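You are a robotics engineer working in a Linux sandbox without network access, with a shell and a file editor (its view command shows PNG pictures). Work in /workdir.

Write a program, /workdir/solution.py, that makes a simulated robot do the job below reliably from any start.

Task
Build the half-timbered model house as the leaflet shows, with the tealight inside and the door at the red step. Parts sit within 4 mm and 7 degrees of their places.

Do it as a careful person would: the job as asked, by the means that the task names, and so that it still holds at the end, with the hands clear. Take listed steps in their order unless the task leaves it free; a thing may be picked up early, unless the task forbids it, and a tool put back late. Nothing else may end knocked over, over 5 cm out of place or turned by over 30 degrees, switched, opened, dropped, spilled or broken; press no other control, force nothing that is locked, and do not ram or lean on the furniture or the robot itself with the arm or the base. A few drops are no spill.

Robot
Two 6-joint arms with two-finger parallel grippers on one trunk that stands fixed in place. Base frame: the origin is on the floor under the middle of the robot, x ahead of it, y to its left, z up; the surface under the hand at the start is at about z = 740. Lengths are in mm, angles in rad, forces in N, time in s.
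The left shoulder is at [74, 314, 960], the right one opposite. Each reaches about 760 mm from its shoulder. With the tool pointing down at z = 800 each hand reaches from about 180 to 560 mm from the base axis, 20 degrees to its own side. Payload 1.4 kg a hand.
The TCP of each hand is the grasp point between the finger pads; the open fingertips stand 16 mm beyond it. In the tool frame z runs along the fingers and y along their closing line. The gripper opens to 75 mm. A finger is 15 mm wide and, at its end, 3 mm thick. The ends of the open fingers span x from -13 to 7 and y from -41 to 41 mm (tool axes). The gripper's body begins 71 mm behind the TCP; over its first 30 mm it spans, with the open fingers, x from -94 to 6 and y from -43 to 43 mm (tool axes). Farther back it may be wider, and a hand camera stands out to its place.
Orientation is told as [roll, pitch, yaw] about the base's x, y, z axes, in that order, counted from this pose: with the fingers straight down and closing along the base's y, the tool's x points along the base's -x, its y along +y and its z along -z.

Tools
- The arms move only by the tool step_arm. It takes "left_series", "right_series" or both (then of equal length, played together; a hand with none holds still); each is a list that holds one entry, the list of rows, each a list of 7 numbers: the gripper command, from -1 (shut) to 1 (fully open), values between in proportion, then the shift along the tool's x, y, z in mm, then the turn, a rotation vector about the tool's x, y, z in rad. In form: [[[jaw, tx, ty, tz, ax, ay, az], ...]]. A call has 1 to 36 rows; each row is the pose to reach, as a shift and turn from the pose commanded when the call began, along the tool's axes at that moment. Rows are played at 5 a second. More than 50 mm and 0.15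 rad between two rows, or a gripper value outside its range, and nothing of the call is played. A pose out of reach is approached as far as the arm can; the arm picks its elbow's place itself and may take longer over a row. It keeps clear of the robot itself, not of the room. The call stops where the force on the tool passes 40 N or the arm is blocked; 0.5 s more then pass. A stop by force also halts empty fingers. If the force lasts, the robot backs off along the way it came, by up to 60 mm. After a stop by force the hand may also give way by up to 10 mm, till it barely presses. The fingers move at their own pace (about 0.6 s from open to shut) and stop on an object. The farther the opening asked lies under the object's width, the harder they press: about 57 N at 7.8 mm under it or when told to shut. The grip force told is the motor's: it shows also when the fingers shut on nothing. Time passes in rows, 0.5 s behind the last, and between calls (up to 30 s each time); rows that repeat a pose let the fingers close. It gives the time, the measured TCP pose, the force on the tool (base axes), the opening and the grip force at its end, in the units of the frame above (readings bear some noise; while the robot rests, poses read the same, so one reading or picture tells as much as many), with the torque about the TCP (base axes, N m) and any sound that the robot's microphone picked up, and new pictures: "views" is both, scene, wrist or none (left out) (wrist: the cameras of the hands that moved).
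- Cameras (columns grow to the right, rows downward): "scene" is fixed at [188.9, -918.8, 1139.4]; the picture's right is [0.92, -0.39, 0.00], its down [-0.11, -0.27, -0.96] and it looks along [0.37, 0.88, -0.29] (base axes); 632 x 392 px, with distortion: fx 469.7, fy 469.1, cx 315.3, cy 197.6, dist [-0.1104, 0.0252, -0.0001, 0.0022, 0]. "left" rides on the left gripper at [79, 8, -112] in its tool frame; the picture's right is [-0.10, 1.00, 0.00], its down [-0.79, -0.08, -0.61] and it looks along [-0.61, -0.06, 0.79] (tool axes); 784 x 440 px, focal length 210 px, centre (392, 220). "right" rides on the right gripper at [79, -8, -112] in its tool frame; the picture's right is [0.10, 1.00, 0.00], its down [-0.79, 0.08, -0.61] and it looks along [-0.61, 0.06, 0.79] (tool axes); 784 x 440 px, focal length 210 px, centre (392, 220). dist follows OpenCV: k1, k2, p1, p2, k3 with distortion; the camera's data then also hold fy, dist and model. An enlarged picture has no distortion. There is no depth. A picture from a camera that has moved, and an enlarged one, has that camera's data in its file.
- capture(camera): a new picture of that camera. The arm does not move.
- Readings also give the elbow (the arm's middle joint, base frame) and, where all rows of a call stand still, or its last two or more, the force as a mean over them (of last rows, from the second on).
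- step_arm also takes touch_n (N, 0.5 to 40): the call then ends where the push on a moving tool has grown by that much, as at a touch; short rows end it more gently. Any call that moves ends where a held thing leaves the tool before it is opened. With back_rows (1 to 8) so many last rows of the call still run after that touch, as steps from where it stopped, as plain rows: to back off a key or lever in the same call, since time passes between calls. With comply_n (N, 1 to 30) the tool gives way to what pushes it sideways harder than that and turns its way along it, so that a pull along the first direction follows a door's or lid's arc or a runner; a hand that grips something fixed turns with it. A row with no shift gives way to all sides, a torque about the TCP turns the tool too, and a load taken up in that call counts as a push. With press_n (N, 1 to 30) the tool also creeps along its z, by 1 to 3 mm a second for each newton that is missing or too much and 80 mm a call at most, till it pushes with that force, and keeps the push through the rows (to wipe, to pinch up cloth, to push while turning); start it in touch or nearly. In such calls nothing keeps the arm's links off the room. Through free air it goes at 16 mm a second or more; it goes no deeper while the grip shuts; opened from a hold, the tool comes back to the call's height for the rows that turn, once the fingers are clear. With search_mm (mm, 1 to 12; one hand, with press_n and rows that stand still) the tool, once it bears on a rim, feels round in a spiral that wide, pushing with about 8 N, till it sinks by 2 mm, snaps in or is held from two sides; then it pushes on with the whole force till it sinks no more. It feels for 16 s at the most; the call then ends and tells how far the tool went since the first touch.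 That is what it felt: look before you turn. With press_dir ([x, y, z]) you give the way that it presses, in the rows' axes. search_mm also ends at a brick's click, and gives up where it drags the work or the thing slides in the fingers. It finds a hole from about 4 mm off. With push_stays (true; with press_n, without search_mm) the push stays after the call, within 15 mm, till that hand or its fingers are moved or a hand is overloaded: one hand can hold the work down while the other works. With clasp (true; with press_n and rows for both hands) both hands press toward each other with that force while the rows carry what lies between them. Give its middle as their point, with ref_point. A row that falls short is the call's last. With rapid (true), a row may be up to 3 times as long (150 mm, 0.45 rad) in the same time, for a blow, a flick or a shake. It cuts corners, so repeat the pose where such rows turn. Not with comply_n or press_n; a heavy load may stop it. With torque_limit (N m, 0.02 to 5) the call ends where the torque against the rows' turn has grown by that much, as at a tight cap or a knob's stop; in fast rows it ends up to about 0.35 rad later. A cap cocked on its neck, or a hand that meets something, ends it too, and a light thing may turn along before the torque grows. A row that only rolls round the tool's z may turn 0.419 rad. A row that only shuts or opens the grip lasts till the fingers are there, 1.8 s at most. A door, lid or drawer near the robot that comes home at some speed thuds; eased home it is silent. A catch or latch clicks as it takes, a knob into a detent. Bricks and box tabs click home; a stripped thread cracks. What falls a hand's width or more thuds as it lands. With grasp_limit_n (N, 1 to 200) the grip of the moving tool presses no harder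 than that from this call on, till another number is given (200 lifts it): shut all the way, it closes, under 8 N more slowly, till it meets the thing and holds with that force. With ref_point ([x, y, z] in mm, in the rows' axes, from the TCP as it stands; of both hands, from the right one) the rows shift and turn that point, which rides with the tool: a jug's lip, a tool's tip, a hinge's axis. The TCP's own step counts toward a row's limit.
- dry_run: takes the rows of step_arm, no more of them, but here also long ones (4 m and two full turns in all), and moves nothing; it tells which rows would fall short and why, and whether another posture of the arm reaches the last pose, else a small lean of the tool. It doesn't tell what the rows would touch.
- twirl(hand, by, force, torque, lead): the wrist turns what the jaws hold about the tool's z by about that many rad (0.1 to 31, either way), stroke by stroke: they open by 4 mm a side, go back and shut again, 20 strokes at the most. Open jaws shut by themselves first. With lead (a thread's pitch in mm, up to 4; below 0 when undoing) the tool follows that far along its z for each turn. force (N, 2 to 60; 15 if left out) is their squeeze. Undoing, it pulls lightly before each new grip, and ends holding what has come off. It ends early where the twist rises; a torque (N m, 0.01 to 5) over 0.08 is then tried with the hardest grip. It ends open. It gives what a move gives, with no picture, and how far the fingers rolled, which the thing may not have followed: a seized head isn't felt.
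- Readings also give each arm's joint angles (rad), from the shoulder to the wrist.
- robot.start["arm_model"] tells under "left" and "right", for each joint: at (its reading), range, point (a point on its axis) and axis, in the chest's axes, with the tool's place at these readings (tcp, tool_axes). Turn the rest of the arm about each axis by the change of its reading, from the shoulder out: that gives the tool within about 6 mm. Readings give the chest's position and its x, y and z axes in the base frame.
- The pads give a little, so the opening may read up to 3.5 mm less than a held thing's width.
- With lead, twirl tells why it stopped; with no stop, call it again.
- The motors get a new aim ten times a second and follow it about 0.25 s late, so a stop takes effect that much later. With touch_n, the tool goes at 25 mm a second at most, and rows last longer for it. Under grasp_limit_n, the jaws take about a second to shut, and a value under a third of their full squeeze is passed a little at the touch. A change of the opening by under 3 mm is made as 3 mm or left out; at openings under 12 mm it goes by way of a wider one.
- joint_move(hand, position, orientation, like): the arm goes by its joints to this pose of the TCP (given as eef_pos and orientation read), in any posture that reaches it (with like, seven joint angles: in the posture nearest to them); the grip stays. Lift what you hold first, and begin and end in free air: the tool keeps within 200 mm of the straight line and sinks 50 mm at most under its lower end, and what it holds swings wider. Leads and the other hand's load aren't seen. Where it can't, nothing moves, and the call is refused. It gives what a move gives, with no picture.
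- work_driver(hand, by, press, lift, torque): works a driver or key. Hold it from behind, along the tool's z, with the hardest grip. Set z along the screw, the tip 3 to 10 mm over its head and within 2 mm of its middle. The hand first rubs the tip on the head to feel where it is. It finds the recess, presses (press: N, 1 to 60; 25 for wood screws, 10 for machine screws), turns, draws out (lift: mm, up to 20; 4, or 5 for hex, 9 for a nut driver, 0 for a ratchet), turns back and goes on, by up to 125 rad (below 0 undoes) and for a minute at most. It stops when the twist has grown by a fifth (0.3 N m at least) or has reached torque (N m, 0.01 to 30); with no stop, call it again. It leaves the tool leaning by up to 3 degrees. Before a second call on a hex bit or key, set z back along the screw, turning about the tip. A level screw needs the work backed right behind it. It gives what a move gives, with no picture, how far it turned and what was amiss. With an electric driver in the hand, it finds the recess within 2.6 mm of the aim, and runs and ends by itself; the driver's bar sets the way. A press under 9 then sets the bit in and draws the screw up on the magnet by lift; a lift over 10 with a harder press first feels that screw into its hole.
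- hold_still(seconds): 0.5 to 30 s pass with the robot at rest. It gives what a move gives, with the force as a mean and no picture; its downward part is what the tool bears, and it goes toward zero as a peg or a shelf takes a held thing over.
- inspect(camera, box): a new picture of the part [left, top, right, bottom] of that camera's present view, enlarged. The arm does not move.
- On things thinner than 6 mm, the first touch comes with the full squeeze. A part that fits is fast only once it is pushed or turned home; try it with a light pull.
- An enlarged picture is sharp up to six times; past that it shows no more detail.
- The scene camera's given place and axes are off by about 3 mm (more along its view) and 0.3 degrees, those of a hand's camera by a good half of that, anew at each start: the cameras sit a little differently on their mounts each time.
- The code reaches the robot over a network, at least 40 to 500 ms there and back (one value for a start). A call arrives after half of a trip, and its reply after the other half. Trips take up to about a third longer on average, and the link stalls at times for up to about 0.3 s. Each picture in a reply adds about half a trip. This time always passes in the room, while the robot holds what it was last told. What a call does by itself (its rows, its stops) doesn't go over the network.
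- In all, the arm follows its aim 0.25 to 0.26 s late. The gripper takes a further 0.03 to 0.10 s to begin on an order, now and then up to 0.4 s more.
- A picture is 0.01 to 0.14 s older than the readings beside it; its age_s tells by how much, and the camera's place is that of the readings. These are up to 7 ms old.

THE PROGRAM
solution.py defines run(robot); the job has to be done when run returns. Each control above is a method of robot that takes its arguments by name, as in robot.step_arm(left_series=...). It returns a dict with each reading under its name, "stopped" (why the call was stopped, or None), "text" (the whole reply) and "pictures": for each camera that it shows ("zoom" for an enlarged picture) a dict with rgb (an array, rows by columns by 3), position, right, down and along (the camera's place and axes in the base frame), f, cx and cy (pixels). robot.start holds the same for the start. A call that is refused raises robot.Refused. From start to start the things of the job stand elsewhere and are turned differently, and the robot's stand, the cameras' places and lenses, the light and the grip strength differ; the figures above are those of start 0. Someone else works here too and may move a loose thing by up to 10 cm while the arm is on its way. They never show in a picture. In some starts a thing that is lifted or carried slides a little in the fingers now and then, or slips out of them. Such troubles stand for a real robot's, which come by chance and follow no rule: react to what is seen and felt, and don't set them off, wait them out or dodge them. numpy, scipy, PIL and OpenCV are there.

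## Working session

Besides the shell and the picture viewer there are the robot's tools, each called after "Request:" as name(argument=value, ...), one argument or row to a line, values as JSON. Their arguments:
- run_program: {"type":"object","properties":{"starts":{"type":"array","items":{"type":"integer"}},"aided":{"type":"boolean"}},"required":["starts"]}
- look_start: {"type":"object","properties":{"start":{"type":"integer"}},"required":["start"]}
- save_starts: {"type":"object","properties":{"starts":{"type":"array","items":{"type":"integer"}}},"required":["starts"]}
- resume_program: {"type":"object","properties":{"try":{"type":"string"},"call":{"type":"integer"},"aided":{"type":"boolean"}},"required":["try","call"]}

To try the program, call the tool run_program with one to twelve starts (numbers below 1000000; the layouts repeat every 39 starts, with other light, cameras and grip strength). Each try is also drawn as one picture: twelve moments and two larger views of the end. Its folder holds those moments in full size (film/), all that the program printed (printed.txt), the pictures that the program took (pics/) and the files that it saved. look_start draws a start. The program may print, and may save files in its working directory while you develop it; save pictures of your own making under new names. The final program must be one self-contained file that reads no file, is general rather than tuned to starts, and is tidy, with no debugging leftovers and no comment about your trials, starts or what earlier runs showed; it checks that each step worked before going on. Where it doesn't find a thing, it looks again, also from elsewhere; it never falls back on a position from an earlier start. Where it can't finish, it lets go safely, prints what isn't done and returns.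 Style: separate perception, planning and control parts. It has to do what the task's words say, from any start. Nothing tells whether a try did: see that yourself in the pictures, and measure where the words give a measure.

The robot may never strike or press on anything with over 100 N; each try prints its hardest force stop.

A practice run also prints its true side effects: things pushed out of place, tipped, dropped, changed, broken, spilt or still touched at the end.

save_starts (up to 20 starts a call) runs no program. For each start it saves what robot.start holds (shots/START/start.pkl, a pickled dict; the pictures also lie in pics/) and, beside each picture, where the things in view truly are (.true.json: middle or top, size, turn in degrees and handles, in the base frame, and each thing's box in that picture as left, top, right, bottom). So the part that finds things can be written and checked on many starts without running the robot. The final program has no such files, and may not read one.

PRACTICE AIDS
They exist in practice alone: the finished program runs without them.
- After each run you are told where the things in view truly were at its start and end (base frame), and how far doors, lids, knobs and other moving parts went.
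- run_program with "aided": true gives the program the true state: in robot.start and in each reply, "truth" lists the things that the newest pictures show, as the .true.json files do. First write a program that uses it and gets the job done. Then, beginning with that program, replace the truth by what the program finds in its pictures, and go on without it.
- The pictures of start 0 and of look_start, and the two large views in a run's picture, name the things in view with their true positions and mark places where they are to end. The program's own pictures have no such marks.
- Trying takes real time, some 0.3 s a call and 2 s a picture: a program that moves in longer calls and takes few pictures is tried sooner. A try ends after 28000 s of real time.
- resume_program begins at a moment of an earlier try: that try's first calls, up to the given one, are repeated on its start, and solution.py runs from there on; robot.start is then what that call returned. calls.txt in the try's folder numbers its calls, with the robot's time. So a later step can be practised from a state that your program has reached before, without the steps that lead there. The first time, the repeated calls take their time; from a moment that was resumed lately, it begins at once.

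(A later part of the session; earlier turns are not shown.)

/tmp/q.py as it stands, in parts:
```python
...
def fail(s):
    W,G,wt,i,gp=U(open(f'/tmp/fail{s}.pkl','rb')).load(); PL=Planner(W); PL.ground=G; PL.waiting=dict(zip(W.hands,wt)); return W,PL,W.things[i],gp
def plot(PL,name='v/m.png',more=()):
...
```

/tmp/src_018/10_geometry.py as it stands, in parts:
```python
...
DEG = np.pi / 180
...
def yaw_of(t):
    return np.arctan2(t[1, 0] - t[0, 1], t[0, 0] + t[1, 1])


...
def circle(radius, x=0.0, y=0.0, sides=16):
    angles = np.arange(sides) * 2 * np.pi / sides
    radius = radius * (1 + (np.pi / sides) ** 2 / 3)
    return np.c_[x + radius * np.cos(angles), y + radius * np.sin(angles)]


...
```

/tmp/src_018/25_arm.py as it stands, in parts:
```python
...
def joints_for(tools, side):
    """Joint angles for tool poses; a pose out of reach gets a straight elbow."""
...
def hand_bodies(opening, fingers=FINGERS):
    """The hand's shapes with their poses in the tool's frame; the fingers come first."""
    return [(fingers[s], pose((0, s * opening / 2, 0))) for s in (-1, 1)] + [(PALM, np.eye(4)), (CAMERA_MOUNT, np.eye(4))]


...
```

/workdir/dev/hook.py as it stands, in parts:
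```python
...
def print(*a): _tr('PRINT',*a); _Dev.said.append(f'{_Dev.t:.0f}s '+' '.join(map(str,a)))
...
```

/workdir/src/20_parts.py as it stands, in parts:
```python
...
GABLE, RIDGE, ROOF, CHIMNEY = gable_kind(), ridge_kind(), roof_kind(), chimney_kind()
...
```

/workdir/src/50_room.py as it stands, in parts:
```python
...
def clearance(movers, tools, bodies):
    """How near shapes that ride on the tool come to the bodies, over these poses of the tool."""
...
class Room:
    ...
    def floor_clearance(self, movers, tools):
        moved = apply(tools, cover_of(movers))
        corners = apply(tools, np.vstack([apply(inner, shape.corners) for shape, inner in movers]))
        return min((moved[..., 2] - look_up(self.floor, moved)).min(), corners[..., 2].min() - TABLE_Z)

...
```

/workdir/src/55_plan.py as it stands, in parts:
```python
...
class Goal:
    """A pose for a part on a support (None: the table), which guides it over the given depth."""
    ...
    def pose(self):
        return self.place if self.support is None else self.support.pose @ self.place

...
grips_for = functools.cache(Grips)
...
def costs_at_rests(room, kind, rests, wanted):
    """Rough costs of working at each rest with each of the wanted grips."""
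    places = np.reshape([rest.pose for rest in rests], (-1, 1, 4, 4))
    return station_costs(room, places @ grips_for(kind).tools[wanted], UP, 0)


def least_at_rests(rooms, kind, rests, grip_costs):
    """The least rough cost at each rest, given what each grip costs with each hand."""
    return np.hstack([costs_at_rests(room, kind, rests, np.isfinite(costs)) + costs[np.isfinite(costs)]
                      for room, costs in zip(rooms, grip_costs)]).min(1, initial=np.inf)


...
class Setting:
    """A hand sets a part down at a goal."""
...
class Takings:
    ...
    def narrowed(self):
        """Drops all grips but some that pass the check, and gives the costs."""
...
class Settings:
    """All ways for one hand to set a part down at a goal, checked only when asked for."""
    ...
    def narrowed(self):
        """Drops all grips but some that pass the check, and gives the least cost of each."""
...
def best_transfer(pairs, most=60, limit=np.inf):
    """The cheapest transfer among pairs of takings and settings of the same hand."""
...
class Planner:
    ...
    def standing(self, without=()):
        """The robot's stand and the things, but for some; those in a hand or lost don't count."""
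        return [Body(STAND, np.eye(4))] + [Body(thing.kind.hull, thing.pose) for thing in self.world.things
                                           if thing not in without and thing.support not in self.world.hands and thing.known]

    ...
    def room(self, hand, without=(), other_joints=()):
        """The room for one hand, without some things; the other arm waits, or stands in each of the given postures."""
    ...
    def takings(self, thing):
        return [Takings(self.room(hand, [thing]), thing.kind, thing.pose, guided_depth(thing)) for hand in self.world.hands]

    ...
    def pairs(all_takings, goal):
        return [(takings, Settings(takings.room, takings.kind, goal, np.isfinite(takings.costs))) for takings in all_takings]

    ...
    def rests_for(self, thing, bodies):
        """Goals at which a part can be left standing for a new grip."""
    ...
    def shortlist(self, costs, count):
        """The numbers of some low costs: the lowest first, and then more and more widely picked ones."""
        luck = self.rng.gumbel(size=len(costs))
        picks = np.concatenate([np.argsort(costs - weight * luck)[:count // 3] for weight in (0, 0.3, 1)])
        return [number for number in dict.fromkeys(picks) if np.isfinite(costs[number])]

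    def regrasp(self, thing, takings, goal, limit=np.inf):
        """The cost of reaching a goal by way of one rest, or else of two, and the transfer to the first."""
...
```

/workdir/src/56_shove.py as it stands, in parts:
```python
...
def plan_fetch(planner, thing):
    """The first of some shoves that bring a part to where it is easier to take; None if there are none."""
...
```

```bash
cd /workdir; sed -n 1,14p src/40_world.py; cat src/56_shove.py
```

```text
# ======================================================================
# Perception: one Kalman filter over the arms' errors and the poses of all things
# ======================================================================

OFFSET_ERROR = np.array([1.5, 3.5, 4.0, 3.0, 2.0, 1.5]) * DEG  # of each joint's reading
FLEX_ERROR = np.array([0.0, 2.0, 2.0, 2.0, 2.0, 0.0]) * DEG  # under the hand's weight
PLAY_ERROR = np.array([0.2, 0.12, 0.12, 0.12, 0.25, 0.25]) * DEG
FIT_FLOOR = spread([0.12] * 3, [0.12 * DEG] * 3)  # what no picture tells better
RANGE_FLOOR = 0.005  # likewise for a distance from the camera, as a share of it
ON_TABLE = spread(150, 150, 0.3, 0.1 * DEG, 0.1 * DEG, 1.0)
FALLEN = spread(150, 150, 2.5, 5 * DEG, 5 * DEG, 1.0)


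def stands_on_table(kind, place):
# ======================================================================
# Planning: shoving a thing over the table with the shut fingertips
# ======================================================================

SHOVE_LENGTHS = (40.0, 85.0)
SHOVE_SHARES = np.linspace(0, 1, 7)
SHOVE_GAP = 4.0  # from the fingertips to the wall before they push
YAW_STEPS = 48
TIPS = np.vstack([finger.outline[finger.outline[:, 2] > -35][::2, :3] for finger in FINGERS.values()])
SHOVE_TURNS = np.array([rot_y(-lean * DEG) @ rot_x(tilt * DEG) @ rot_z(roll * DEG) @ FINGERS_DOWN
                        for lean in (*range(-10, 41, 10), 46, 51, 55, 58, 61) for tilt in (-20, 0, 20)
                        for roll in (-90, -70, -45, 0, 45, 70, 90)])
SHOVE_REACH = 735.0
MOST_FETCH_TRIES, MOST_FETCH_PLACES = 1500, 80
AWKWARD = 5.0  # a taking that costs more is worth a shove first
LANE = Shape([block(-40, 220, -90, 90, -10, 100, HAND)])  # the room that a leaning hand needs before a part


def spot_of(places):
    return places[..., 0, 3] + 1j * places[..., 1, 3]


def pose_key(spots, yaws):
    """Equal for poses on the table that are nearly the same."""
    return np.round(spots / 16) + 100 * np.round(yaws % (2 * np.pi) / (8 * DEG))


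def remoteness(places):
    return np.maximum(reach_to(spot_of(places)) - 560, 0) / 14


def reach_to(spots):
    """How far positions, given as complex numbers, lie from the nearer arm."""
    return np.minimum(*(np.abs(spots - complex(*arm_base(side)[:2])) for side in (-1, 1)))


class Shoves:
    """Where each shove takes a kind of thing, in its own frame: positions as complex numbers, and yaws."""

    def __init__(self, kind):
        radius = 0.85 * np.linalg.norm(kind.hull.high[:2])  # at which the table's friction acts
        rows = [(*shove, length * np.clip(radius / 45, 0.55, 1)) for shove in kind.shoves for length in SHOVE_LENGTHS]
        self.points, self.headings, self.walls, self.highest, self.lengths = (np.array(column, float) for column in zip(*rows))
        self.contacts = contacts = self.points[:, 0] + 1j * self.points[:, 1]
        ways = np.exp(1j * self.headings)
        spins = (contacts.conj() * ways).imag / radius ** 2 + 1e-9
        self.yaws = np.outer(spins * self.lengths / np.abs(ways + 1j * spins * contacts), SHOVE_SHARES)
        self.spots = (ways / (1j * spins))[:, None] * (np.exp(1j * self.yaws) - 1)
        self.paths = pose(np.stack([self.spots.real, self.spots.imag, 0 * self.yaws], -1), rot_z(self.yaws))

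    def efforts(self, numbers, gaps):
        return 0.5 + self.lengths[numbers] / 400 + np.maximum(30 - gaps, 0) / 40


shoves_for = functools.cache(Shoves)


class Shove:
    """One hand's shove. The thing's path and the tool's poses are given in the thing's first frame."""

    def __init__(self, hand, thing, number, tools, tip, approach, retreat):
        self.hand, self.thing, self.contact = hand, thing, number // len(SHOVE_LENGTHS)
        self.path, self.tools, self.tip = shoves_for(thing.kind).paths[number], tools, tip
        self.approach, self.retreat = approach, retreat


def shove_tools(hand, kind, place, number):
    """For each turn of the tool: its poses along a shove, the same drawn back from the wall, and its touching point."""
    shoves = shoves_for(kind)
    path = place @ shoves.paths[number]
    contacts = apply(path, shoves.points[number])
    ways = path[:, :3, :3] @ rot_z(shoves.headings[number])[:, 0]
    outward = contacts[0] - arm_base(hand.side)
    turns = rot_z(np.arctan2(outward[1], outward[0])) @ SHOVE_TURNS
    points = TIPS @ np.swapaxes(turns, 1, 2)
    lowest = points[..., 2].min(1)
    ahead = np.where(points[..., 2] < lowest[:, None] + shoves.walls[number], points @ ways[0], -np.inf)
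    touching = ahead > ahead.max(1, keepdims=True) - 1
    touch = (points * touching[..., None]).sum(1) / touching.sum(1)[:, None]
    low = touch[:, 2] - lowest < shoves.highest[number]
    tools = pose(contacts[:, None] - np.c_[touch[:, :2], lowest][low], turns[low])
    return tools, shifted(tools, 1.5 * UP - SHOVE_GAP * ways[:, None]), np.einsum("ni,nij->nj", touch[low], turns[low])


def rough_shove_costs(room, tools):
    costs = np.maximum(station_costs(room, tools[0], UP, 0), station_costs(room, tools[-1], UP, 0))
    return costs + 1.5 * (1 + tools[0, :, 2, 2]) / (1 - np.cos(45 * DEG))


def hand_for_shove(rooms, thing, place, number):
    """The best way to carry out a shove on a thing at a given pose; None if neither hand can."""
    shoves, options = shoves_for(thing.kind), []
    for room in rooms:
        distance = np.linalg.norm((apply(place, shoves.points[number]) - arm_base(room.hand.side))[:2])
        if distance > SHOVE_REACH + 30 or (room.hand, number // len(SHOVE_LENGTHS)) in thing.futile:
            continue
        tools, apart, tips = shove_tools(room.hand, thing.kind, place, number)
        costs = rough_shove_costs(room, tools)
        options += [(costs[k], room, tools[:, k], apart[:, k], tips[k]) for k in np.flatnonzero(np.isfinite(costs))]
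    for _, room, tools, apart, tip in sorted(options, key=lambda option: option[0])[:12]:
        if min(clearance(hand_bodies(0), tools, room.bodies), room.floor_clearance(hand_bodies(0)[2:], tools)) > 5:
            places = place @ shoves.paths[number]
            legs = [empty_leg(room, Body(thing.kind.hull, places[k]), apart[k], [(0.0, 0.0)]) for k in (0, -1)]
            if np.isfinite(legs[0].cost + legs[1].cost):
                return Shove(room.hand, thing, number, inverse(place) @ np.r_[apart[:1], tools[1:]], tip, *legs)
    return None


class Leeway:
    """How much room a kind of thing has on the table, at each position and yaw."""

    def __init__(self, free, kind):
        corners = cv2.convexHull(np.float32(kind.hull.corners[:, :2]))[:, 0] @ (1, 1j)
        rim = np.concatenate([np.linspace(a, b, int(abs(b - a) / 16) + 2) for a, b in zip(corners, np.roll(corners, 1))])
        size, maps = int(np.abs(rim).max() / CELL) + 1, []
        for yaw in np.arange(YAW_STEPS) * 2 * np.pi / YAW_STEPS:
            cells, kernel = np.round(rim * np.exp(1j * yaw) / CELL) + size * (1 + 1j), np.zeros((2 * size + 1,) * 2, np.uint8)
            kernel[cells.real.astype(int), cells.imag.astype(int)] = 1
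            maps.append(cv2.erode(np.uint8(np.minimum(free, 255)), kernel))
        self.maps = np.array(maps)

    def at(self, spots, yaws):
        cells = cells_of(np.stack([spots.real, spots.imag], -1))
        steps = np.rint(yaws * YAW_STEPS / (2 * np.pi)).astype(int) % YAW_STEPS
        return self.maps[steps, cells[..., 0], cells[..., 1]].astype(float)


class Outcomes:
    """Places to which a few shoves bring a thing, each with its effort and the shoves that lead there."""

    def __init__(self, thing, leeway, firsts, rounds, region):
        shoves, self.thing = shoves_for(thing.kind), thing
        spots, yaws = np.array([complex(*thing.pose[:2, 3])]), np.array([yaw_of(thing.pose)])
        efforts, self.routes = np.zeros(1), np.full((1, rounds), -1)
        least_gap, frontier = min(leeway.at(spots, yaws)[0] - 3, 15), np.zeros(1, int)
        for step in range(rounds):
            parents, numbers = (grid.ravel() for grid in np.meshgrid(frontier, firsts if step == 0 else range(len(shoves.spots))))
            new_spots = spots[parents, None] + np.exp(1j * yaws[parents, None]) * shoves.spots[numbers, 2::2]
            new_yaws = yaws[parents, None] + shoves.yaws[numbers, 2::2]
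            gaps = leeway.at(new_spots, new_yaws).min(1)
            new_efforts = efforts[parents] + shoves.efforts(numbers, gaps)
            touched = reach_to(spots[parents] + np.exp(1j * yaws[parents]) * shoves.contacts[numbers])
            new_efforts += np.maximum(touched - SHOVE_REACH + 30, 0) / 40
            good = np.flatnonzero((gaps >= least_gap) & region(new_spots[:, -1]) & ((touched < SHOVE_REACH) | (step == 0)))
            good = good[np.argsort(new_efforts[good])]
            known, routes = len(spots), self.routes[parents[good]]
            routes[:, step] = numbers[good]
            spots, yaws, efforts = np.r_[spots, new_spots[good, -1]], np.r_[yaws, new_yaws[good, -1]], np.r_[efforts, new_efforts[good]]
            kept = np.sort(np.unique(pose_key(spots, yaws), return_index=True)[1])
            spots, yaws, efforts, self.routes = spots[kept], yaws[kept], efforts[kept], np.r_[self.routes, routes][kept]
            frontier = np.random.default_rng(0).permutation(np.arange(known, len(kept)))[:1200]
        self.places = pose(np.c_[spots.real, spots.imag, np.full(len(spots), thing.pose[2, 3])], rot_z(yaws))
        self.efforts, self.gaps = efforts, leeway.at(spots, yaws)

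    def sweep(self, number):
        """The poses through which the thing passes on the way to one of the places."""
        places = [self.thing.pose]
        for shove in self.routes[number][self.routes[number] >= 0]:
            places += list(places[-1] @ shoves_for(self.thing.kind).paths[shove, 2::2])
        return np.array(places)


def possible_shoves(rooms, thing):
    return {number: shove for number in range(len(shoves_for(thing.kind).spots))
            if (shove := hand_for_shove(rooms, thing, thing.pose, number))}


def rough_ease(rooms, kind, places):
    """A guess at what it costs to get a part from each of these places."""
    grips = grips_for(kind)
    tools = places[:, None] @ grips.tools[grips.usual]
    taking = np.min([(station_costs(room, tools, UP, 0) + grips.costs[grips.usual]).min(1) for room in rooms], 0)
    return np.minimum(taking, 5 + remoteness(places))


def plan_fetch(planner, thing):
    """The first of some shoves that bring a part to where it is easier to take; None if there are none."""
    if thing.support is not None or thing.pose[2, 2] < 0.99 or not thing.kind.shoves:
        return None
    kind, rooms = thing.kind, [planner.room(hand, [thing]) for hand in planner.world.hands]
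    shoves, leeway = shoves_for(kind), Leeway(planner.free_table(planner.standing([thing]), 0), kind)
    least_gap = min(leeway.at(spot_of(thing.pose), yaw_of(thing.pose)) - 3, 15)
    queue, order, seen, best = [], itertools.count(), set(), (np.inf, None)

    def visit(place, effort, first):
        taking = min(Takings(room, kind, place, 0.0).least_cost() for room in rooms)
        gaps = leeway.at(spot_of(place) + np.exp(1j * yaw_of(place)) * shoves.spots[:, 2::2], yaw_of(place) + shoves.yaws[:, 2::2]).min(1)
        numbers = np.flatnonzero(gaps >= least_gap)
        efforts = effort + 0.7 * (first is None) + shoves.efforts(numbers, gaps[numbers])
        for number, after, guess in zip(numbers, efforts, efforts + rough_ease(rooms, kind, place @ shoves.paths[numbers, -1])):
            heapq.heappush(queue, (guess, next(order), after, place, number, first))
        return min(best, (effort + min(taking, 12 + remoteness(place)), first), key=lambda each: each[0])

    best = visit(thing.pose, 0.0, None)
    for _ in range(MOST_FETCH_TRIES):
        if not queue or queue[0][0] > best[0] or len(seen) > MOST_FETCH_PLACES:
            break
        _, _, effort, before, number, first = heapq.heappop(queue)
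        place = before @ shoves.paths[number, -1]
        key = pose_key(spot_of(place), yaw_of(place) * (not kind.shape.round_about_z))
        if key not in seen and (shove := hand_for_shove(rooms, thing, before, number)):
            seen.add(key)
            best = visit(place, effort, first or shove)
    return best[1]


def plan_unblocking(planner, thing):
    """A move that takes a loose part out from between an arm and a part that it can't get at; None if there is none."""
    spot = thing.pose[:3, 3]
    home = min((arm_base(hand.side) - spot for hand in planner.world.hands), key=np.linalg.norm)
    lane = Body(LANE, flat_pose(*spot[:2], TABLE_Z, np.arctan2(home[1], home[0])))
    loose = [each for each in planner.loose_parts()
             if each is not thing and clearance([(each.kind.hull, np.eye(4))], each.pose[None], [lane]) < 0]
    for each in sorted(loose, key=lambda each: gap(each.pose, thing.pose)[0]):
        if move := planner.clearing(each, [lane]) or plan_fetch(planner, each):
            return move
    return None


def plan_move(planner, things, goals):
    """The next move toward having one of some like parts at one of the goals; None if there is none."""
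    transfer = planner.next_transfer(things, goals)
    if transfer:
        return transfer.taking.cost > AWKWARD and plan_fetch(planner, transfer.thing) or transfer
    moves = (plan(planner, thing) for plan in (plan_fetch, plan_unblocking) for thing in things)
    return next(filter(None, moves), None)
```

```bash
cd /workdir; cat dev/plan.py; cat dev/q.py; cat /tmp/pall2.txt
```

```text
exec(open('/workdir/dev/surv.py').read().split("if __name__")[0])
KINDS={k.name:k for k in globals().values() if isinstance(k,Kind)}
class P(pickle.Pickler):
    def persistent_id(s,o): return o.name if isinstance(o,Kind) else '#'+o.__name__ if isinstance(o,type) and o.__module__==Kind.__module__ else None
class U(pickle.Unpickler):
    def persistent_load(s,n): return globals()[n[1:]] if n[0]=='#' else KINDS[n]
def world(s):
    f=f'/workdir/cache/w{s}.pkl'
    if not os.path.exists(f):
        W,V=load(s); S,out=survey(W,V); G=Ground(S,V); G.outlooks=None; P(open(f,'wb')).dump((W,G))
    W,G=U(open(f,"rb")).load()
    for t in W.things: t.__dict__.pop("built",0); t.seat=None; t.futile=set(); t.haunts=[]; t.fumbles=0
    return W,G
def lean(T): return np.arccos(-T[2,2])/DEG
def dry(s,verbose=True):
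    W,G=world(s); PL=Planner(W); PL.ground=G; plinth=W.things[0]; t0=time.time()
    for h in W.hands: PL.waiting[h]=np.array([-.8,0,1.4,1.4,1.57,0])
    f=lambda p:'(%d,%d,%d)'%(p[0,3],p[1,3],yaw_of(p)/DEG); p0=plinth.pose; rng=np.random.default_rng(s); acts=''
    def shove(sh):
        tw=pose_twist(sh.path[-1]); sh.thing.place=sh.thing.pose@twist_pose(tw*np.r_[1+rng.normal(size=2)*.1,0,0,0,1+rng.normal()*.15])
        if verbose: print('  shove',sh.thing.kind.name,sh.hand.name,f(sh.thing.pose),'lean %.0f'%lean(sh.tools[0]))
    for _ in range(14):
        mv,site=plan_site(PL,plinth)
        if verbose: print('site',f(site),f'{time.time()-t0:.1f}')
        if mv is None: break
        if isinstance(mv,Shove): shove(mv); acts+=mv.hand.name[0]
        else: mv.thing.place=mv.setting.goal.place; acts+='['+mv.thing.kind.name[:2]+']'
    txt=f'{s}: {f(p0)}->{f(plinth.pose)} {acts} {time.time()-t0:.0f}s |'
    for h in W.hands:
        q=waiting_joints(PL.room(h),plinth.pose,rng); PL.waiting[h]=q; W.take_readings(h,q,75)
        if verbose: print(q,h.pose[:3,3],h.camera.pose[:3,3])
    bad=0
    for step in LEAFLET:
        for kind in dict.fromkeys(k for k,_ in step):
            goals=[Goal(plinth,pl,kind.depth,True) for k,pl in step if k is kind]
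            for tries in range(3*len(goals)+12):
                things=[t for t in W.things if t.kind is kind and not t.built]
                if not things or not goals: break
                t1=time.time(); tr=plan_move(PL,things,goals); thing=tr and tr.thing
                if isinstance(tr,Shove): shove(tr); txt+=f" {thing.kind.name[:2]}-s"; continue
                if tr is None or tries==3*len([k for k,_ in step if k is kind])+11:
                    if verbose:
                        P(open(f'/tmp/fail{s}.pkl','wb')).dump((W,G,[PL.waiting[h] for h in W.hands],W.things.index(things[0]),goals[0].place))
                        for t in things:
                            for tk in PL.takings(t):
                                ok=np.flatnonzero(np.isfinite(tk.costs)); good=[k for k in ok[:80] if np.isfinite(tk.check(k).cost)]
                                print('  FAIL',kind.name,f(t.pose),tk.room.hand.name,'rough',len(ok),'approach',sum(np.isfinite(x.approach.cost) for x in tk.checked.values()),'good',[(int(k),round(tk.costs[k],1)) for k in good][:6],end=' ')
                                for g in goals:
                                    S=Settings(tk.room,kind,g); ok=np.argwhere(np.isfinite(S.costs))[:80]; good=[int(k) for u,k in ok if np.isfinite(S.check(u,k).cost)]
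                                    print('set',len(ok),sum(np.isfinite(x.entry.cost) for x in S.checked.values()),good[:8],end=' ')
                                print()
                    txt+=f' **{kind.name} {[f(t.pose) for t in things]}**'; bad+=1
                    for t,g in zip(things,goals): t.support,t.place,t.seat=plinth,g.place,g
                    break
                tk,st=tr.taking,tr.setting; h=tk.hand
                a=joints_for(shifted(thing.pose@tk.station,tk.approach.corners[-1]),h.side)
                r1,d1=PL.room(h).route(h.joints,a,cover_of(hand_bodies(tk.approach.opening)),rng)
                b=joints_for(shifted(thing.pose@tk.station,tk.lift.corners[-1]),h.side); c=joints_for(shifted(st.goal.pose@tk.grip,st.entry.corners[-1]),h.side)
                r2,d2=PL.room(h,[thing]).route(b,c,cover_of(hand_bodies(tk.width)+[(thing.kind.hull,inverse(tk.grip))]),rng)
                slack=gap(tk.grip,tk.station)[1]/DEG
                if verbose: print(f'{thing.kind.name:14s}{h.name:6s}{f(thing.pose):18s}-> {f(st.goal.pose):18s} cost {tk.cost:.1f}+{st.cost:.1f} lean {lean(thing.pose@tk.station):.0f}/{lean(st.goal.pose@tk.grip):.0f} slack {slack:.0f} routes {len(r1)},{len(r2)} dip {d1:.0f},{d2:.0f} {time.time()-t1:.1f}s', '' if st.goal.final else 'REST')
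                txt+=f" {thing.kind.name[:2]}{'' if st.goal.final else '>'}{h.name[0].upper()}{tr.cost:.0f}"+(f'~{slack:.0f}' if slack>1 else '')+(f'!{max(d1,d2):.0f}' if max(d1,d2)>3 else '')
                thing.support,thing.place=st.goal.support,st.goal.place
                W.take_readings(h,joints_for(shifted(st.goal.pose@tk.grip,st.retreat.corners[-1]),h.side),75)
                if st.goal.final: thing.seat=st.goal; goals=[g for g in goals if gap(g.place,st.goal.place)[0]>1]
    print(txt,f'{time.time()-t0:.0f}s',flush=True)
if __name__=='__main__':
    for s in sys.argv[1:]: s=="-" or dry(int(s),len(sys.argv)==2)
exec(open("/workdir/dev/plan.py").read().split("def lean")[0])
def fail(s):
    W,G,wt,i,gp=U(open(f'/tmp/fail{s}.pkl','rb')).load(); PL=Planner(W); PL.ground=G; PL.waiting=dict(zip(W.hands,wt)); return W,PL,W.things[i],gp
def plot(PL,name='v/m.png',more=()):
    im=np.full((950,1300,3),255,np.uint8); px=lambda p:np.int32(np.c_[650-p[:,1],950-p[:,0]])
    H=PL.ground.heights
    pts=np.stack(np.meshgrid(np.arange(0,950,4),np.arange(-650,650,4)),-1).reshape(-1,2).astype(float); h=look_up(H,pts); inl=look_up(PL.ground.inland,pts)
    for p,a,b in zip(px(pts),h,inl): cv2.rectangle(im,tuple(map(int,p-4)),tuple(map(int,p)),(150,150,255) if a>TABLE_Z+1 else (200,235,200) if b>0 else (255,255,255),-1)
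    for t in PL.world.things:
        for so in t.kind.hull.solids: cv2.polylines(im,[cv2.convexHull(px(apply(t.pose,so.corners)))],True,(0,0,0))
    for sd in(-1,1): cv2.circle(im,tuple(map(int,px(arm_base(sd)[None])[0])),709,(255,0,0))
    cv2.imwrite('/workdir/'+name,im); return im
```

```bash
cd /workdir; for i in $(seq 57); do [ -s /tmp/pall2.txt ] && break; sleep 10; done; cat /tmp/pall2.txt
```

```text
0: (399,57,151)->(344,89,171) l | plL1 gaR1 riR5 36s
1: (468,72,-84)->(336,54,-9) llrll | plL1 gaR2 56s
2: (449,59,-30)->(350,73,-15) ll | plL1 gaR9~45 riL7~45 ro>L1 31s
3: (419,6,-83)->(301,65,-78) lll | plL1 gaR2 ro>L8~45 ro>R0 33s
4: (456,-27,-85)->(320,72,-94) rrl | ro>L4~15 **tealight ['(635,147,-76)']** plL1 gaR8~45 riL4 ro>R1 37s
5: (356,12,72)->(316,22,3) rllr | plL1 gaR1 roL1!4 24s
6: (436,16,-95)->(302,73,-90) lll | teL4 plL1 gaR7~30 ro>L2!32 ro>R0 31s
7: (437,-89,26)->(335,-98,1) rrl | plL1 gaR4~15 roL1!35 30s
8: (378,-23,15)->(329,-39,1) r | plL1 gaR0 18s
9: (432,125,-8)->(356,125,-13) l | plL1 gaR8~45 riL4~15 20s
10: (463,-90,-94)->(341,-80,-24) rrlrr | plL1 gaR1 ro-s ro>L9~45 39s
11: (373,-45,107)->(331,66,110) lrrrll | plL1 gaR1 ri>R4 ro>R1 46s
12: (347,1,-107)->(317,7,-175) lrlr | plL1 gaR1 43s
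13: (356,4,-160)->(323,-30,-176) rl | plL1 gaR5~15 25s
14: (475,-27,-94)->(306,15,-3) llrrlr | plL1 gaR7~45 roL2!7 47s
15: (469,18,-90)->(326,40,174) [ri]rrllll | plL1 gaR0 53s
16: (377,-117,-164)->(330,-56,170) rr | plL1 tiR0!3 riR7~30 ro>L3 27s
17: (427,-4,99)->(320,-29,178) lrlr | plL1 gaR8~45 riR4 roL2!6 37s
18: (471,110,-89)->(354,150,-39) [ri]lll | plL1 gaR1 ro-s ro-s ro-s ro-s ro-s ro>L9~45 ro>R0 47s
19: (315,-31,18)->(320,-32,2) ll | plL1 gaR1 24s
20: (500,-78,-91)->(359,63,-73) rrrr | plL1 brL3~3 ro>R1 **roof half ['(705,162,-98)']** 40s
21: (264,91,-98)->(291,84,-91) r | plL1 gaR5~30 ro-s ro>L1 ro>R2 24s
22: (371,-99,-34)->(328,-60,-13) lrrr | plL1 gaR5~30 ro>R1 ro>L8~45!3 34s
23: (464,5,-92)->(323,52,-13) [ri]llrrll | plL1 gaR1 50s
24: (406,153,177)->(318,134,-175) l | plL1 gaR1 ro>L7~30 20s
25: (438,-8,-177)->(310,156,177) rll | plL1 gaR1 ri>R4 36s
26: (509,-25,-92)->(316,24,-9) [ti][ri]llrr | te-s ro>L9~45 **tealight ['(656,183,29)']** plL1 brL1~3 brL2~3 roR4 78s
27: (376,51,158)->(312,79,179) l | plL1 ga-s gaR4~15 ro-s ro>L2 22s
28: (491,8,-96)->(321,101,-68) [ri]llrl | plL1 gaR3~15 ro>R1 roL8~45!13 42s
29: (317,76,-94)->(312,101,-74) ll | plL1 gaR2 ro>R1 ro>L1 27s
30: (382,-65,164)->(341,-46,166) r | plL1 gaR1 riR4~15 ro>L6~15 19s
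31: (461,-16,0)->(388,-39,10) l | ri>R4 te-s te-s plL1 gaR1 ro>R1 34s
32: (574,-96,-88)->(331,58,-73) [ti]rrrrr | ri>R4 **tealight ['(763,-45,152)']** plL1 gaR6~30 ro-s ro-s ro>L9~45 ro>R2 51s
33: (493,11,-96)->(356,-2,-11) [ga][ri]lllr | te>L1 plL1 gaR0 ro>L9~45 48s
34: (308,-5,152)->(325,-20,-171) lll | plL1 gaR1 roL2!5 21s
35: (431,27,-17)->(359,25,-6) l | plL1 gaR4~15 **roof half ['(727,305,-174)']** ch-s chR4 17s
36: (409,-52,172)->(339,-40,172) rr | plL1 gaR0 23s
37: (467,76,169)->(315,73,176) [ri]ll | plL1 gaR1 ro>L8~30 23s
38: (420,106,-107)->(316,121,177) lllll | plL1 gaR4~15 riL7~45 ro>L1 **chimney ['(0,0,0)']** 30s
```

```bash
cd /workdir; (python3 dev/plan.py 20 > /tmp/p20.txt 2>&1; python3 dev/plan.py 35 > /tmp/p35.txt 2>&1; python3 dev/plan.py 4 > /tmp/p4.txt 2>&1)& (python3 dev/plan.py 26 > /tmp/p26.txt 2>&1; python3 dev/plan.py 7 > /tmp/p7.txt 2>&1; python3 dev/plan.py 32 > /tmp/p32.txt 2>&1); wait; grep -h -E "roof|FAIL" /tmp/p20.txt /tmp/p35.txt /tmp/p7.txt | grep -v '|' | cut -c1-200; grep -E "tealight|FAIL|roof" /tmp/p26.txt | cut -c1-200 | head -12; cat > /tmp/t.py <<'E'
exec(open('/workdir/dev/q.py').read())
ims=[]
for s in (4,20,26,32,35):
    W,PL,t,gp=fail(s); im=plot(PL); cv2.circle(im,(int(650-t.pose[1,3]),int(950-t.pose[0,3])),30,(0,0,255),2); cv2.putText(im,str(s),(20,60),0,2,(0,0,0),3); ims.append(cv2.resize(im[50:850],None,fx=.5,fy=.5,interpolation=cv2.INTER_AREA))
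ims.append(ims[0]*0+255)
cv2.imwrite('v/m.png',np.vstack([np.hstack(ims[k:k+2]) for k in (0,2,4)]))
E
python3 /tmp/t.py
```

```text
roof half     right (695,-329,-86)    -> (423,-568,-126)    cost 1.0+0.1 lean 40/40 slack 0 routes 3,4 dip 0,0 1.5s REST
roof half     right (423,-568,-126)   -> (321,52,-73)       cost 0.1+0.2 lean 0/45 slack 0 routes 3,3 dip 0,0 0.3s 
  FAIL roof half (705,162,-98) left rough 12 approach 7 good [(66, np.float64(8.1)), (68, np.float64(1.2)), (69, np.float64(1.9)), (108, np.float64(8.7)), (109, np.float64(2.7)), (110, np.float64(1.8)
  FAIL roof half (705,162,-98) right rough 0 approach 0 good [] set 3 3 [0, 42, 84] 
roof half     right (616,-208,-87)    -> (354,-13,-6)       cost 0.4+0.4 lean 20/65 slack 0 routes 3,3 dip 0,0 0.3s 
  FAIL roof half (727,305,-174) left rough 3 approach 2 good [(66, np.float64(8.9)), (108, np.float64(9.1))] set 66 53 [8, 9, 10, 11, 12, 29, 30, 31] 
  FAIL roof half (727,305,-174) right rough 0 approach 0 good [] set 6 6 [0, 1, 42, 43, 84, 85] 
roof half     right (526,-380,-90)    -> (336,-138,1)       cost 0.1+0.3 lean 0/45 slack 0 routes 3,3 dip 0,0 0.2s 
roof half     left  (630,217,-89)     -> (334,-59,-178)     cost 0.8+0.5 lean 30/75 slack 0 routes 3,3 dip 35,0 0.3s 
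  shove tealight left (656,183,29) lean 30
roof half     left  (727,304,-171)    -> (518,-108,-159)    cost 8.4+0.5 lean 55/55 slack 45 routes 3,4 dip 0,0 3.3s REST
  FAIL tealight (656,183,29) left rough 12 approach 0 good [] set 80 56 [8, 9, 10, 11, 12, 32, 33, 44] 
  FAIL tealight (656,183,29) right rough 0 approach 0 good [] set 80 51 [29, 30, 31, 32, 65, 66, 67, 68] 
roof half     right (630,-262,-89)    -> (310,-14,-9)       cost 0.6+1.0 lean 20/65 slack 0 routes 3,3 dip 0,0 0.2s 
roof half     right (518,-108,-159)   -> (323,64,170)       cost 3.0+0.8 lean 55/10 slack 0 routes 3,4 dip 0,0 0.4s 
26: (509,-25,-92)->(316,24,-9) [ti][ri]llrr 41s | te-s ro>L9~45 **tealight ['(656,183,29)']** coL0 coL0 coL0 coL0 waL0 waL0 plL1 plL1 brL1~3 brL2~3 wiL1 doL1 tiR0 gaR0 gaR0 riR0 roR2 roR4 chR0 65s
```

View /workdir/v/m.png

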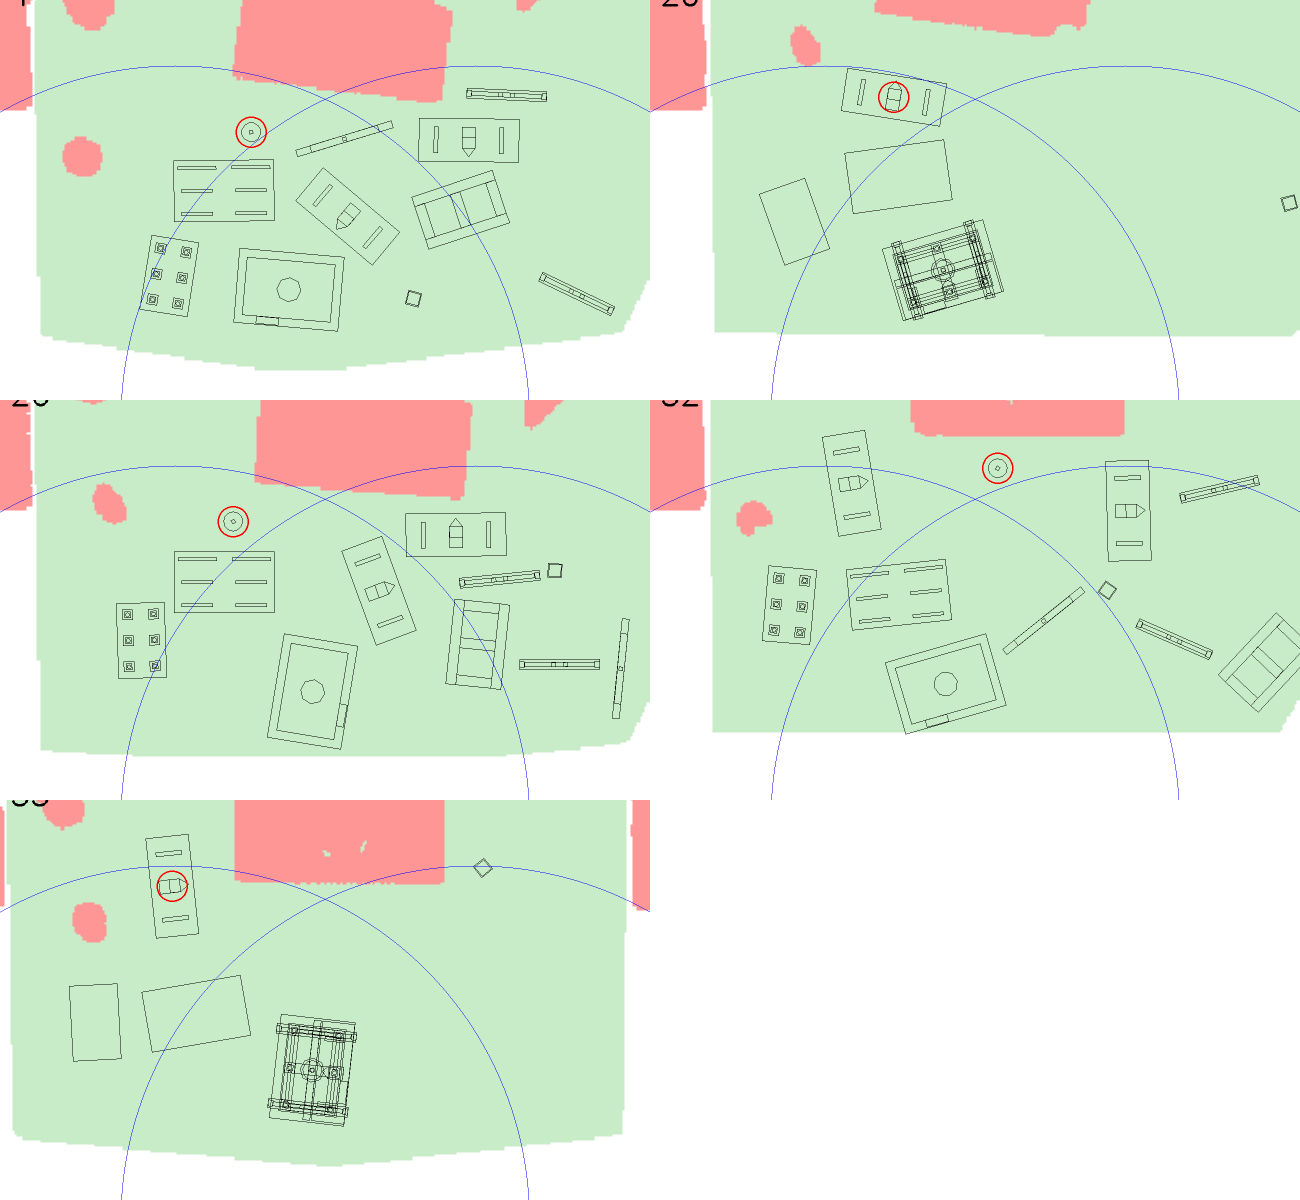

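```bash
cd /workdir; cat > /tmp/t.py <<'E'
exec(open('/workdir/dev/q.py').read())
fp=lambda p:'(%.0f,%.0f,%.0f y%.0f)'%(*p[:3,3],yaw_of(p)/DEG)
for s in (20,35):
    W,PL,t,gp=fail(s); goal=Goal(W.things[0],gp,ROOF.depth,True); print(s,fp(t.pose),fp(goal.pose),[PL.waiting[h].round(2) for h in W.hands])
    tk=PL.takings(t); kind=ROOF; rests=PL.rests_for(t,PL.standing([t])); grips=grips_for(kind); rooms=[e.room for e in tk]
    finals=[Settings(r,kind,goal) for r in rooms]; print('rough finals',[np.isfinite(f.costs).sum() for f in finals])
    a=[e.narrowed() for e in tk]; b=[e.narrowed()+grips.costs for e in finals]
    print([[(int(k),round(float(x[k]),1)) for k in np.flatnonzero(np.isfinite(x))] for x in a+b])
    there=least_at_rests(rooms,kind,rests,a); on=least_at_rests(rooms,kind,rests,b)
    print(len(rests),np.isfinite(there).sum(),np.isfinite(on).sum(),np.isfinite(there+on).sum())
    for k in PL.shortlist(there,9): 
        tr=best_transfer(PL.pairs(tk,rests[k]),12); print('  ',fp(rests[k].pose),round(there[k],1),tr.cost)
    print(PL.regrasp(t,PL.takings(t),goal)[0]); t0=time.time(); print(plan_fetch(PL,t),time.time()-t0)
E
python3 /tmp/t.py
```

```text
20 (705,162,746 y-99) (398,75,899 y106) [array([-0.63,  0.08,  1.65,  1.31,  0.82, -1.26]), array([-0.36,  0.1 ,  2.03,  0.94,  0.85, -0.46])]
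rough finals [np.int64(18), np.int64(3)]
[[(66, 8.1), (68, 1.2), (69, 1.9), (108, 8.7), (109, 2.7), (110, 1.8), (111, 2.5)], [], [(0, 1.9), (1, 1.6), (2, 1.4), (42, 2.3), (43, 2.0), (44, 1.8), (45, 1.6), (46, 1.6), (47, 1.9), (86, 2.4), (87, 2.2), (88, 2.2)], [(0, 1.9), (42, 2.4), (84, 3.2)]]
2500 61 50 0
   (522,-165,745 y-136) 1.2 inf
   (650,393,745 y-83) 1.2 1.2812317844121264
   (545,-147,745 y-128) 1.2 inf
   (530,-167,745 y-160) 1.9 inf
   (575,-59,745 y-160) 1.3 1.373007469051299
   (533,-73,745 y-164) 1.3 2.0848288820259278
inf
None 0.21482300758361816
35 (728,306,745 y-174) (364,65,899 y174) [array([-0.42,  0.2 ,  1.91,  1.1 ,  0.73, -0.85]), array([-0.68, -0.04,  2.01,  1.14,  0.63, -0.96])]
rough finals [np.int64(66), np.int64(6)]
[[(66, 8.9), (108, 9.1)], [], [(8, 0.4), (9, 0.3), (10, 0.4), (11, 0.6), (30, 0.5), (31, 0.3), (32, 0.3), (33, 0.3), (51, 0.7), (73, 0.7), (74, 0.7), (75, 0.7)], [(0, 1.8), (1, 1.6), (42, 2.2), (43, 2.0), (84, 2.8), (85, 2.6)]]
2500 72 42 0
   (389,-221,745 y-147) 8.9 inf
   (382,-222,745 y-147) 8.9 inf
   (603,67,745 y-112) 8.9 inf
   (480,-179,745 y-123) 8.9 inf
   (580,-78,745 y-146) 8.9 inf
   (466,-193,745 y-130) 8.9 inf
   (514,-173,745 y-96) 9.1 inf
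14.070592520536378
None 0.13686847686767578
```

```bash
cd /workdir; sed -n 60,164p src/50_room.py; cat > /tmp/t.py <<'E'
exec(open('/workdir/dev/q.py').read())
fp=lambda p:'(%.0f,%.0f,%.0f y%.0f)'%(*p[:3,3],yaw_of(p)/DEG)
for s,gs in ((20,(68,69)),(35,(66,))):
    W,PL,t,gp=fail(s); tk=PL.takings(t); rests=PL.rests_for(t,PL.standing([t])); grips=grips_for(ROOF); room=tk[0].room
    for g in gs:
        c=costs_at_rests(room,ROOF,rests,[g])[:,0]; ks=np.argsort(c)[:10]
        for k in ks:
            S=Setting(room,ROOF,rests[k],grips.tools[g],26.2); tool=rests[k].pose@grips.tools[g]; mv=hand_bodies(26.2)
            print(s,g,fp(rests[k].pose),'%.1f'%c[k],'entry %.1f retreat %.1f'%(S.entry.cost,S.retreat.cost),'floor %.1f'%room.floor_clearance(mv[2:],tool[None]),'cl %.1f'%clearance(mv[2:],tool[None],room.bodies),joints_for(tool,-1).round(1))
E
python3 /tmp/t.py
```

```text
        self.shape, self.place, self.back = shape, place, inverse(place)
        corners = apply(place, shape.corners)
        self.low, self.high = corners.min(0), corners.max(0)


class Room:
    """What one arm has to keep clear of: exactly near things, and by height maps on the way."""

    def __init__(self, hand, floor, bodies, heights=None):
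        self.hand, self.floor, self.bodies = hand, floor, bodies
        self.heights = floor.copy() if heights is None else heights
        for body in bodies if heights is None else ():
            raise_to_top(self.heights, body.shape, body.place)

    def including(self, body):
        heights = self.heights.copy()
        raise_to_top(heights, body.shape, body.place)
        return Room(self.hand, self.floor, self.bodies + [body], heights)

    def hand_ceiling(self):
        heights = self.heights.copy()
        raise_to_top(heights, PILLAR, pose(arm_base(self.hand.side)))
        return cv2.dilate(heights, disc(TRAVEL_GAP)) + TRAVEL_GAP

    def link_ceiling(self):
        return cv2.dilate(self.heights, disc(LINK_GAP)) + LINK_GAP

    def link_headroom(self, points):
        balls = link_balls(points)
        return (balls[..., 2] - look_up(self.link_ceiling, balls)).min(-1)

    def headroom(self, q, cover):
        """How far the arm, and these points on its tool, stay above what travel has to clear."""
        points, _, tools = chain(q, self.hand.side)
        moved = apply(tools, cover)
        return np.minimum((moved[..., 2] - look_up(self.hand_ceiling, moved)).min(-1), self.link_headroom(points))

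    def floor_clearance(self, movers, tools):
        moved = apply(tools, cover_of(movers))
        corners = apply(tools, np.vstack([apply(inner, shape.corners) for shape, inner in movers]))
        return min((moved[..., 2] - look_up(self.floor, moved)).min(), corners[..., 2].min() - TABLE_Z)

    def way_to_free_air(self, tool, guided, direction, cover, least):
        """Offsets that lead the tool by a guided shift, and then along a direction, into free air."""
        first = np.linspace(0, 1, 2 + int(np.linalg.norm(guided) / 15))[:, None] * guided
        offsets = np.vstack([first, guided + np.arange(6, 220, 6)[:, None] * direction])
        q = joints_for(shifted(tool, offsets), self.hand.side)
        within = np.cumprod(joint_room(self.hand.reading_for(q)) > 0).sum()
        earliest = len(first) - 1 + int(np.ceil(least / 6))
        if within <= earliest:
            return None
        free = np.flatnonzero(self.headroom(q[earliest:within], cover) >= 0)
        if not len(free) or self.link_headroom(chain(q[0], self.hand.side)[0]) < -8:
            return None
        return offsets[:earliest + free[0] + 1], len(first) - 1

    def stopovers(self, start, goal, rng):
        """Postures through which a route may lead: some over each of its ends, and some at random."""
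        side, nodes = self.hand.side, []
        for end in (start, goal):
            tool = forward(end, side)
            outward = unit((tool[:3, 3] - arm_base(side)) * (1, 1, 0))
            offsets = [UP * rise + outward * reach for rise in (40, 90, 150, 220) for reach in (0, -0.7 * rise, 0.5 * rise)]
            nodes += list(joints_for(shifted(tool, offsets), side)) + list(end - np.outer((0.12, 0.3, 0.5), np.eye(6)[1]))
        shares = np.clip(rng.uniform(-0.4, 1.4, (120, 1)), 0, 1)
        jitter = rng.normal(size=(120, 6)) * [0.15, 0.2, 0.3, 0.3, 0.15, 0.2] + [0, -0.45, 0.1, 0.05, 0, 0]
        nodes = np.vstack([nodes, start + shares * (goal - start) + jitter * rng.uniform(0.4, 1.5, (120, 1))])
        return np.clip(nodes, JOINT_LOW + 0.1, JOINT_HIGH - 0.1)

    def route(self, start, goal, cover, rng):
        """Corners of a path in joint angles, and how deep it dips below the travel clearance."""
        ends = np.array([start, goal])
        allowance = np.minimum(self.headroom(ends, cover), 0)

        def dips(a, b):
            """How far a straight piece lies under the clearance that it needs, and under the one it should have."""
            for spacing in (45, 12):
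                q = np.linspace(a, b, int(np.linalg.norm((b - a) * JOINT_WEIGHTS) / spacing) + 3)
                from_ends = np.linalg.norm((q[:, None] - ends) * JOINT_WEIGHTS, axis=2)
                wanted = [np.where(from_ends < 50, allowance, 0).min(1) - 1, np.minimum(0.2 * from_ends.min(1) - 6, SPARE_GAP)]
                lack = np.maximum(wanted - self.headroom(q, cover), 0).max(1)
                if lack[0] > 0:
                    break
            return lack

        if dips(start, goal).max() < 3:
            return [start, goal], 0.0
        nodes = self.stopovers(start, goal, rng)
        nodes = np.vstack([ends, nodes[self.headroom(nodes, cover) > 8][:60]])
        lengths = np.linalg.norm((nodes[:, None] - nodes) * JOINT_WEIGHTS, axis=2) + 30
        known = {}
        while True:
            previous = dijkstra(lengths, indices=1, return_predecessors=True)[1]
            path = [0]
            while path[-1] != 1:
                path.append(previous[path[-1]])
            edges = [tuple(sorted(edge)) for edge in zip(path, path[1:])]
            fresh = [edge for edge in edges if edge not in known]
            if not fresh:
                return list(nodes[path]), max(known[edge][0] for edge in edges)
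            for i, j in fresh:
                known[i, j] = dips(nodes[i], nodes[j])
                lengths[i, j] = lengths[j, i] = lengths[i, j] + known[i, j] @ (400, 8)
20 68 (522,-165,745 y-136) 0.0 entry inf retreat inf floor 32.5 cl 10.0 [ 0.8  1.2  0.9  0.2  1.6 -0. ]
20 68 (650,393,745 y-83) 0.0 entry 0.0 retreat 0.1 floor 32.5 cl 10.0 [-0.2  1.   1.4 -0.   1.5 -0. ]
20 68 (545,-147,745 y-128) 0.0 entry inf retreat inf floor 32.5 cl 6.4 [0.8 1.2 0.9 0.2 1.6 0.1]
20 68 (643,388,745 y-73) 0.0 entry 0.0 retreat 0.1 floor 32.5 cl 10.0 [-0.1  0.9  1.5 -0.1  1.7  0.1]
20 68 (588,-91,745 y-141) 0.0 entry inf retreat inf floor 32.5 cl 10.0 [ 0.6  1.3  0.8  0.3  1.4 -0.2]
20 68 (600,-50,745 y-138) 0.0 entry 0.0 retreat 0.1 floor 32.5 cl 10.0 [ 0.5  1.2  1.   0.2  1.4 -0.2]
20 68 (627,392,745 y-98) 0.0 entry 0.0 retreat 0.1 floor 32.5 cl 10.0 [-0.2  0.9  1.5 -0.1  1.3 -0.3]
20 68 (568,-88,745 y-146) 0.0 entry 0.4 retreat 0.6 floor 32.5 cl 10.0 [ 0.6  1.2  1.   0.2  1.3 -0.3]
20 68 (600,-42,745 y-145) 0.0 entry 0.0 retreat 0.1 floor 32.5 cl 10.0 [ 0.5  1.2  1.   0.2  1.3 -0.3]
20 68 (575,-64,745 y-148) 0.0 entry 0.0 retreat 0.1 floor 32.5 cl 10.0 [ 0.5  1.1  1.1  0.2  1.3 -0.3]
20 69 (650,393,745 y-83) 0.0 entry 0.0 retreat 0.1 floor 45.8 cl 10.0 [-0.2  1.   1.3  0.1  1.5 -0. ]
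20 69 (643,388,745 y-73) 0.0 entry 0.0 retreat 0.1 floor 45.8 cl 10.0 [-0.1  1.   1.3  0.1  1.7  0.1]
20 69 (627,392,745 y-98) 0.0 entry 0.0 retreat 0.1 floor 45.8 cl 10.0 [-0.2  0.9  1.4  0.1  1.3 -0.3]
20 69 (575,-64,745 y-148) 0.0 entry 0.0 retreat 0.1 floor 45.8 cl 10.0 [ 0.6  1.2  0.9  0.4  1.3 -0.4]
20 69 (568,-88,745 y-146) 0.0 entry 0.3 retreat 0.3 floor 45.8 cl 10.0 [ 0.6  1.3  0.8  0.4  1.3 -0.3]
20 69 (639,391,745 y-110) 0.1 entry 0.0 retreat 0.1 floor 45.8 cl 10.0 [-0.2  1.   1.2  0.3  1.2 -0.5]
20 69 (600,-50,745 y-138) 0.1 entry 0.0 retreat 0.1 floor 45.8 cl 10.0 [ 0.5  1.3  0.8  0.4  1.4 -0.2]
20 69 (533,-73,745 y-164) 0.1 entry 0.0 retreat 0.1 floor 45.8 cl 10.0 [ 0.6  1.1  1.   0.4  1.1 -0.6]
20 69 (516,-86,745 y-166) 0.1 entry 0.0 retreat 0.2 floor 45.8 cl 10.0 [ 0.6  1.1  1.1  0.4  1.1 -0.6]
20 69 (600,-42,745 y-145) 0.1 entry 0.0 retreat 0.1 floor 45.8 cl 10.0 [ 0.5  1.3  0.8  0.5  1.3 -0.3]
35 66 (389,-221,745 y-147) 0.0 entry inf retreat inf floor 5.8 cl 8.4 [ 1.   1.   1.5 -0.3  1.6  0. ]
35 66 (382,-222,745 y-147) 0.0 entry inf retreat inf floor 5.8 cl 10.0 [ 1.   1.   1.5 -0.3  1.6  0. ]
35 66 (603,67,745 y-112) 0.0 entry inf retreat inf floor 5.8 cl 0.3 [ 0.4  0.9  1.7 -0.4  1.6  0. ]
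35 66 (333,-234,745 y-157) 0.0 entry inf retreat inf floor 5.8 cl 10.0 [ 1.1  0.9  1.6 -0.4  1.5 -0.1]
35 66 (490,-242,745 y-147) 0.0 entry inf retreat inf floor 5.8 cl 10.0 [ 0.9  1.3  0.9  0.   1.5 -0.1]
35 66 (534,-210,745 y-135) 0.0 entry inf retreat inf floor 5.8 cl 10.0 [0.8 1.3 0.8 0.  1.6 0. ]
35 66 (336,-224,745 y-145) 0.0 entry inf retreat inf floor 5.8 cl 10.0 [ 1.1  0.9  1.7 -0.4  1.7  0.1]
35 66 (622,90,745 y-103) 0.0 entry inf retreat inf floor 5.8 cl 2.5 [ 0.4  0.9  1.6 -0.4  1.7  0.1]
35 66 (455,-226,745 y-135) 0.0 entry inf retreat inf floor 5.8 cl 10.0 [ 1.   1.1  1.2 -0.2  1.7  0.1]
35 66 (482,-242,745 y-151) 0.0 entry inf retreat inf floor 5.8 cl 10.0 [ 0.9  1.3  0.9 -0.   1.4 -0.1]
```

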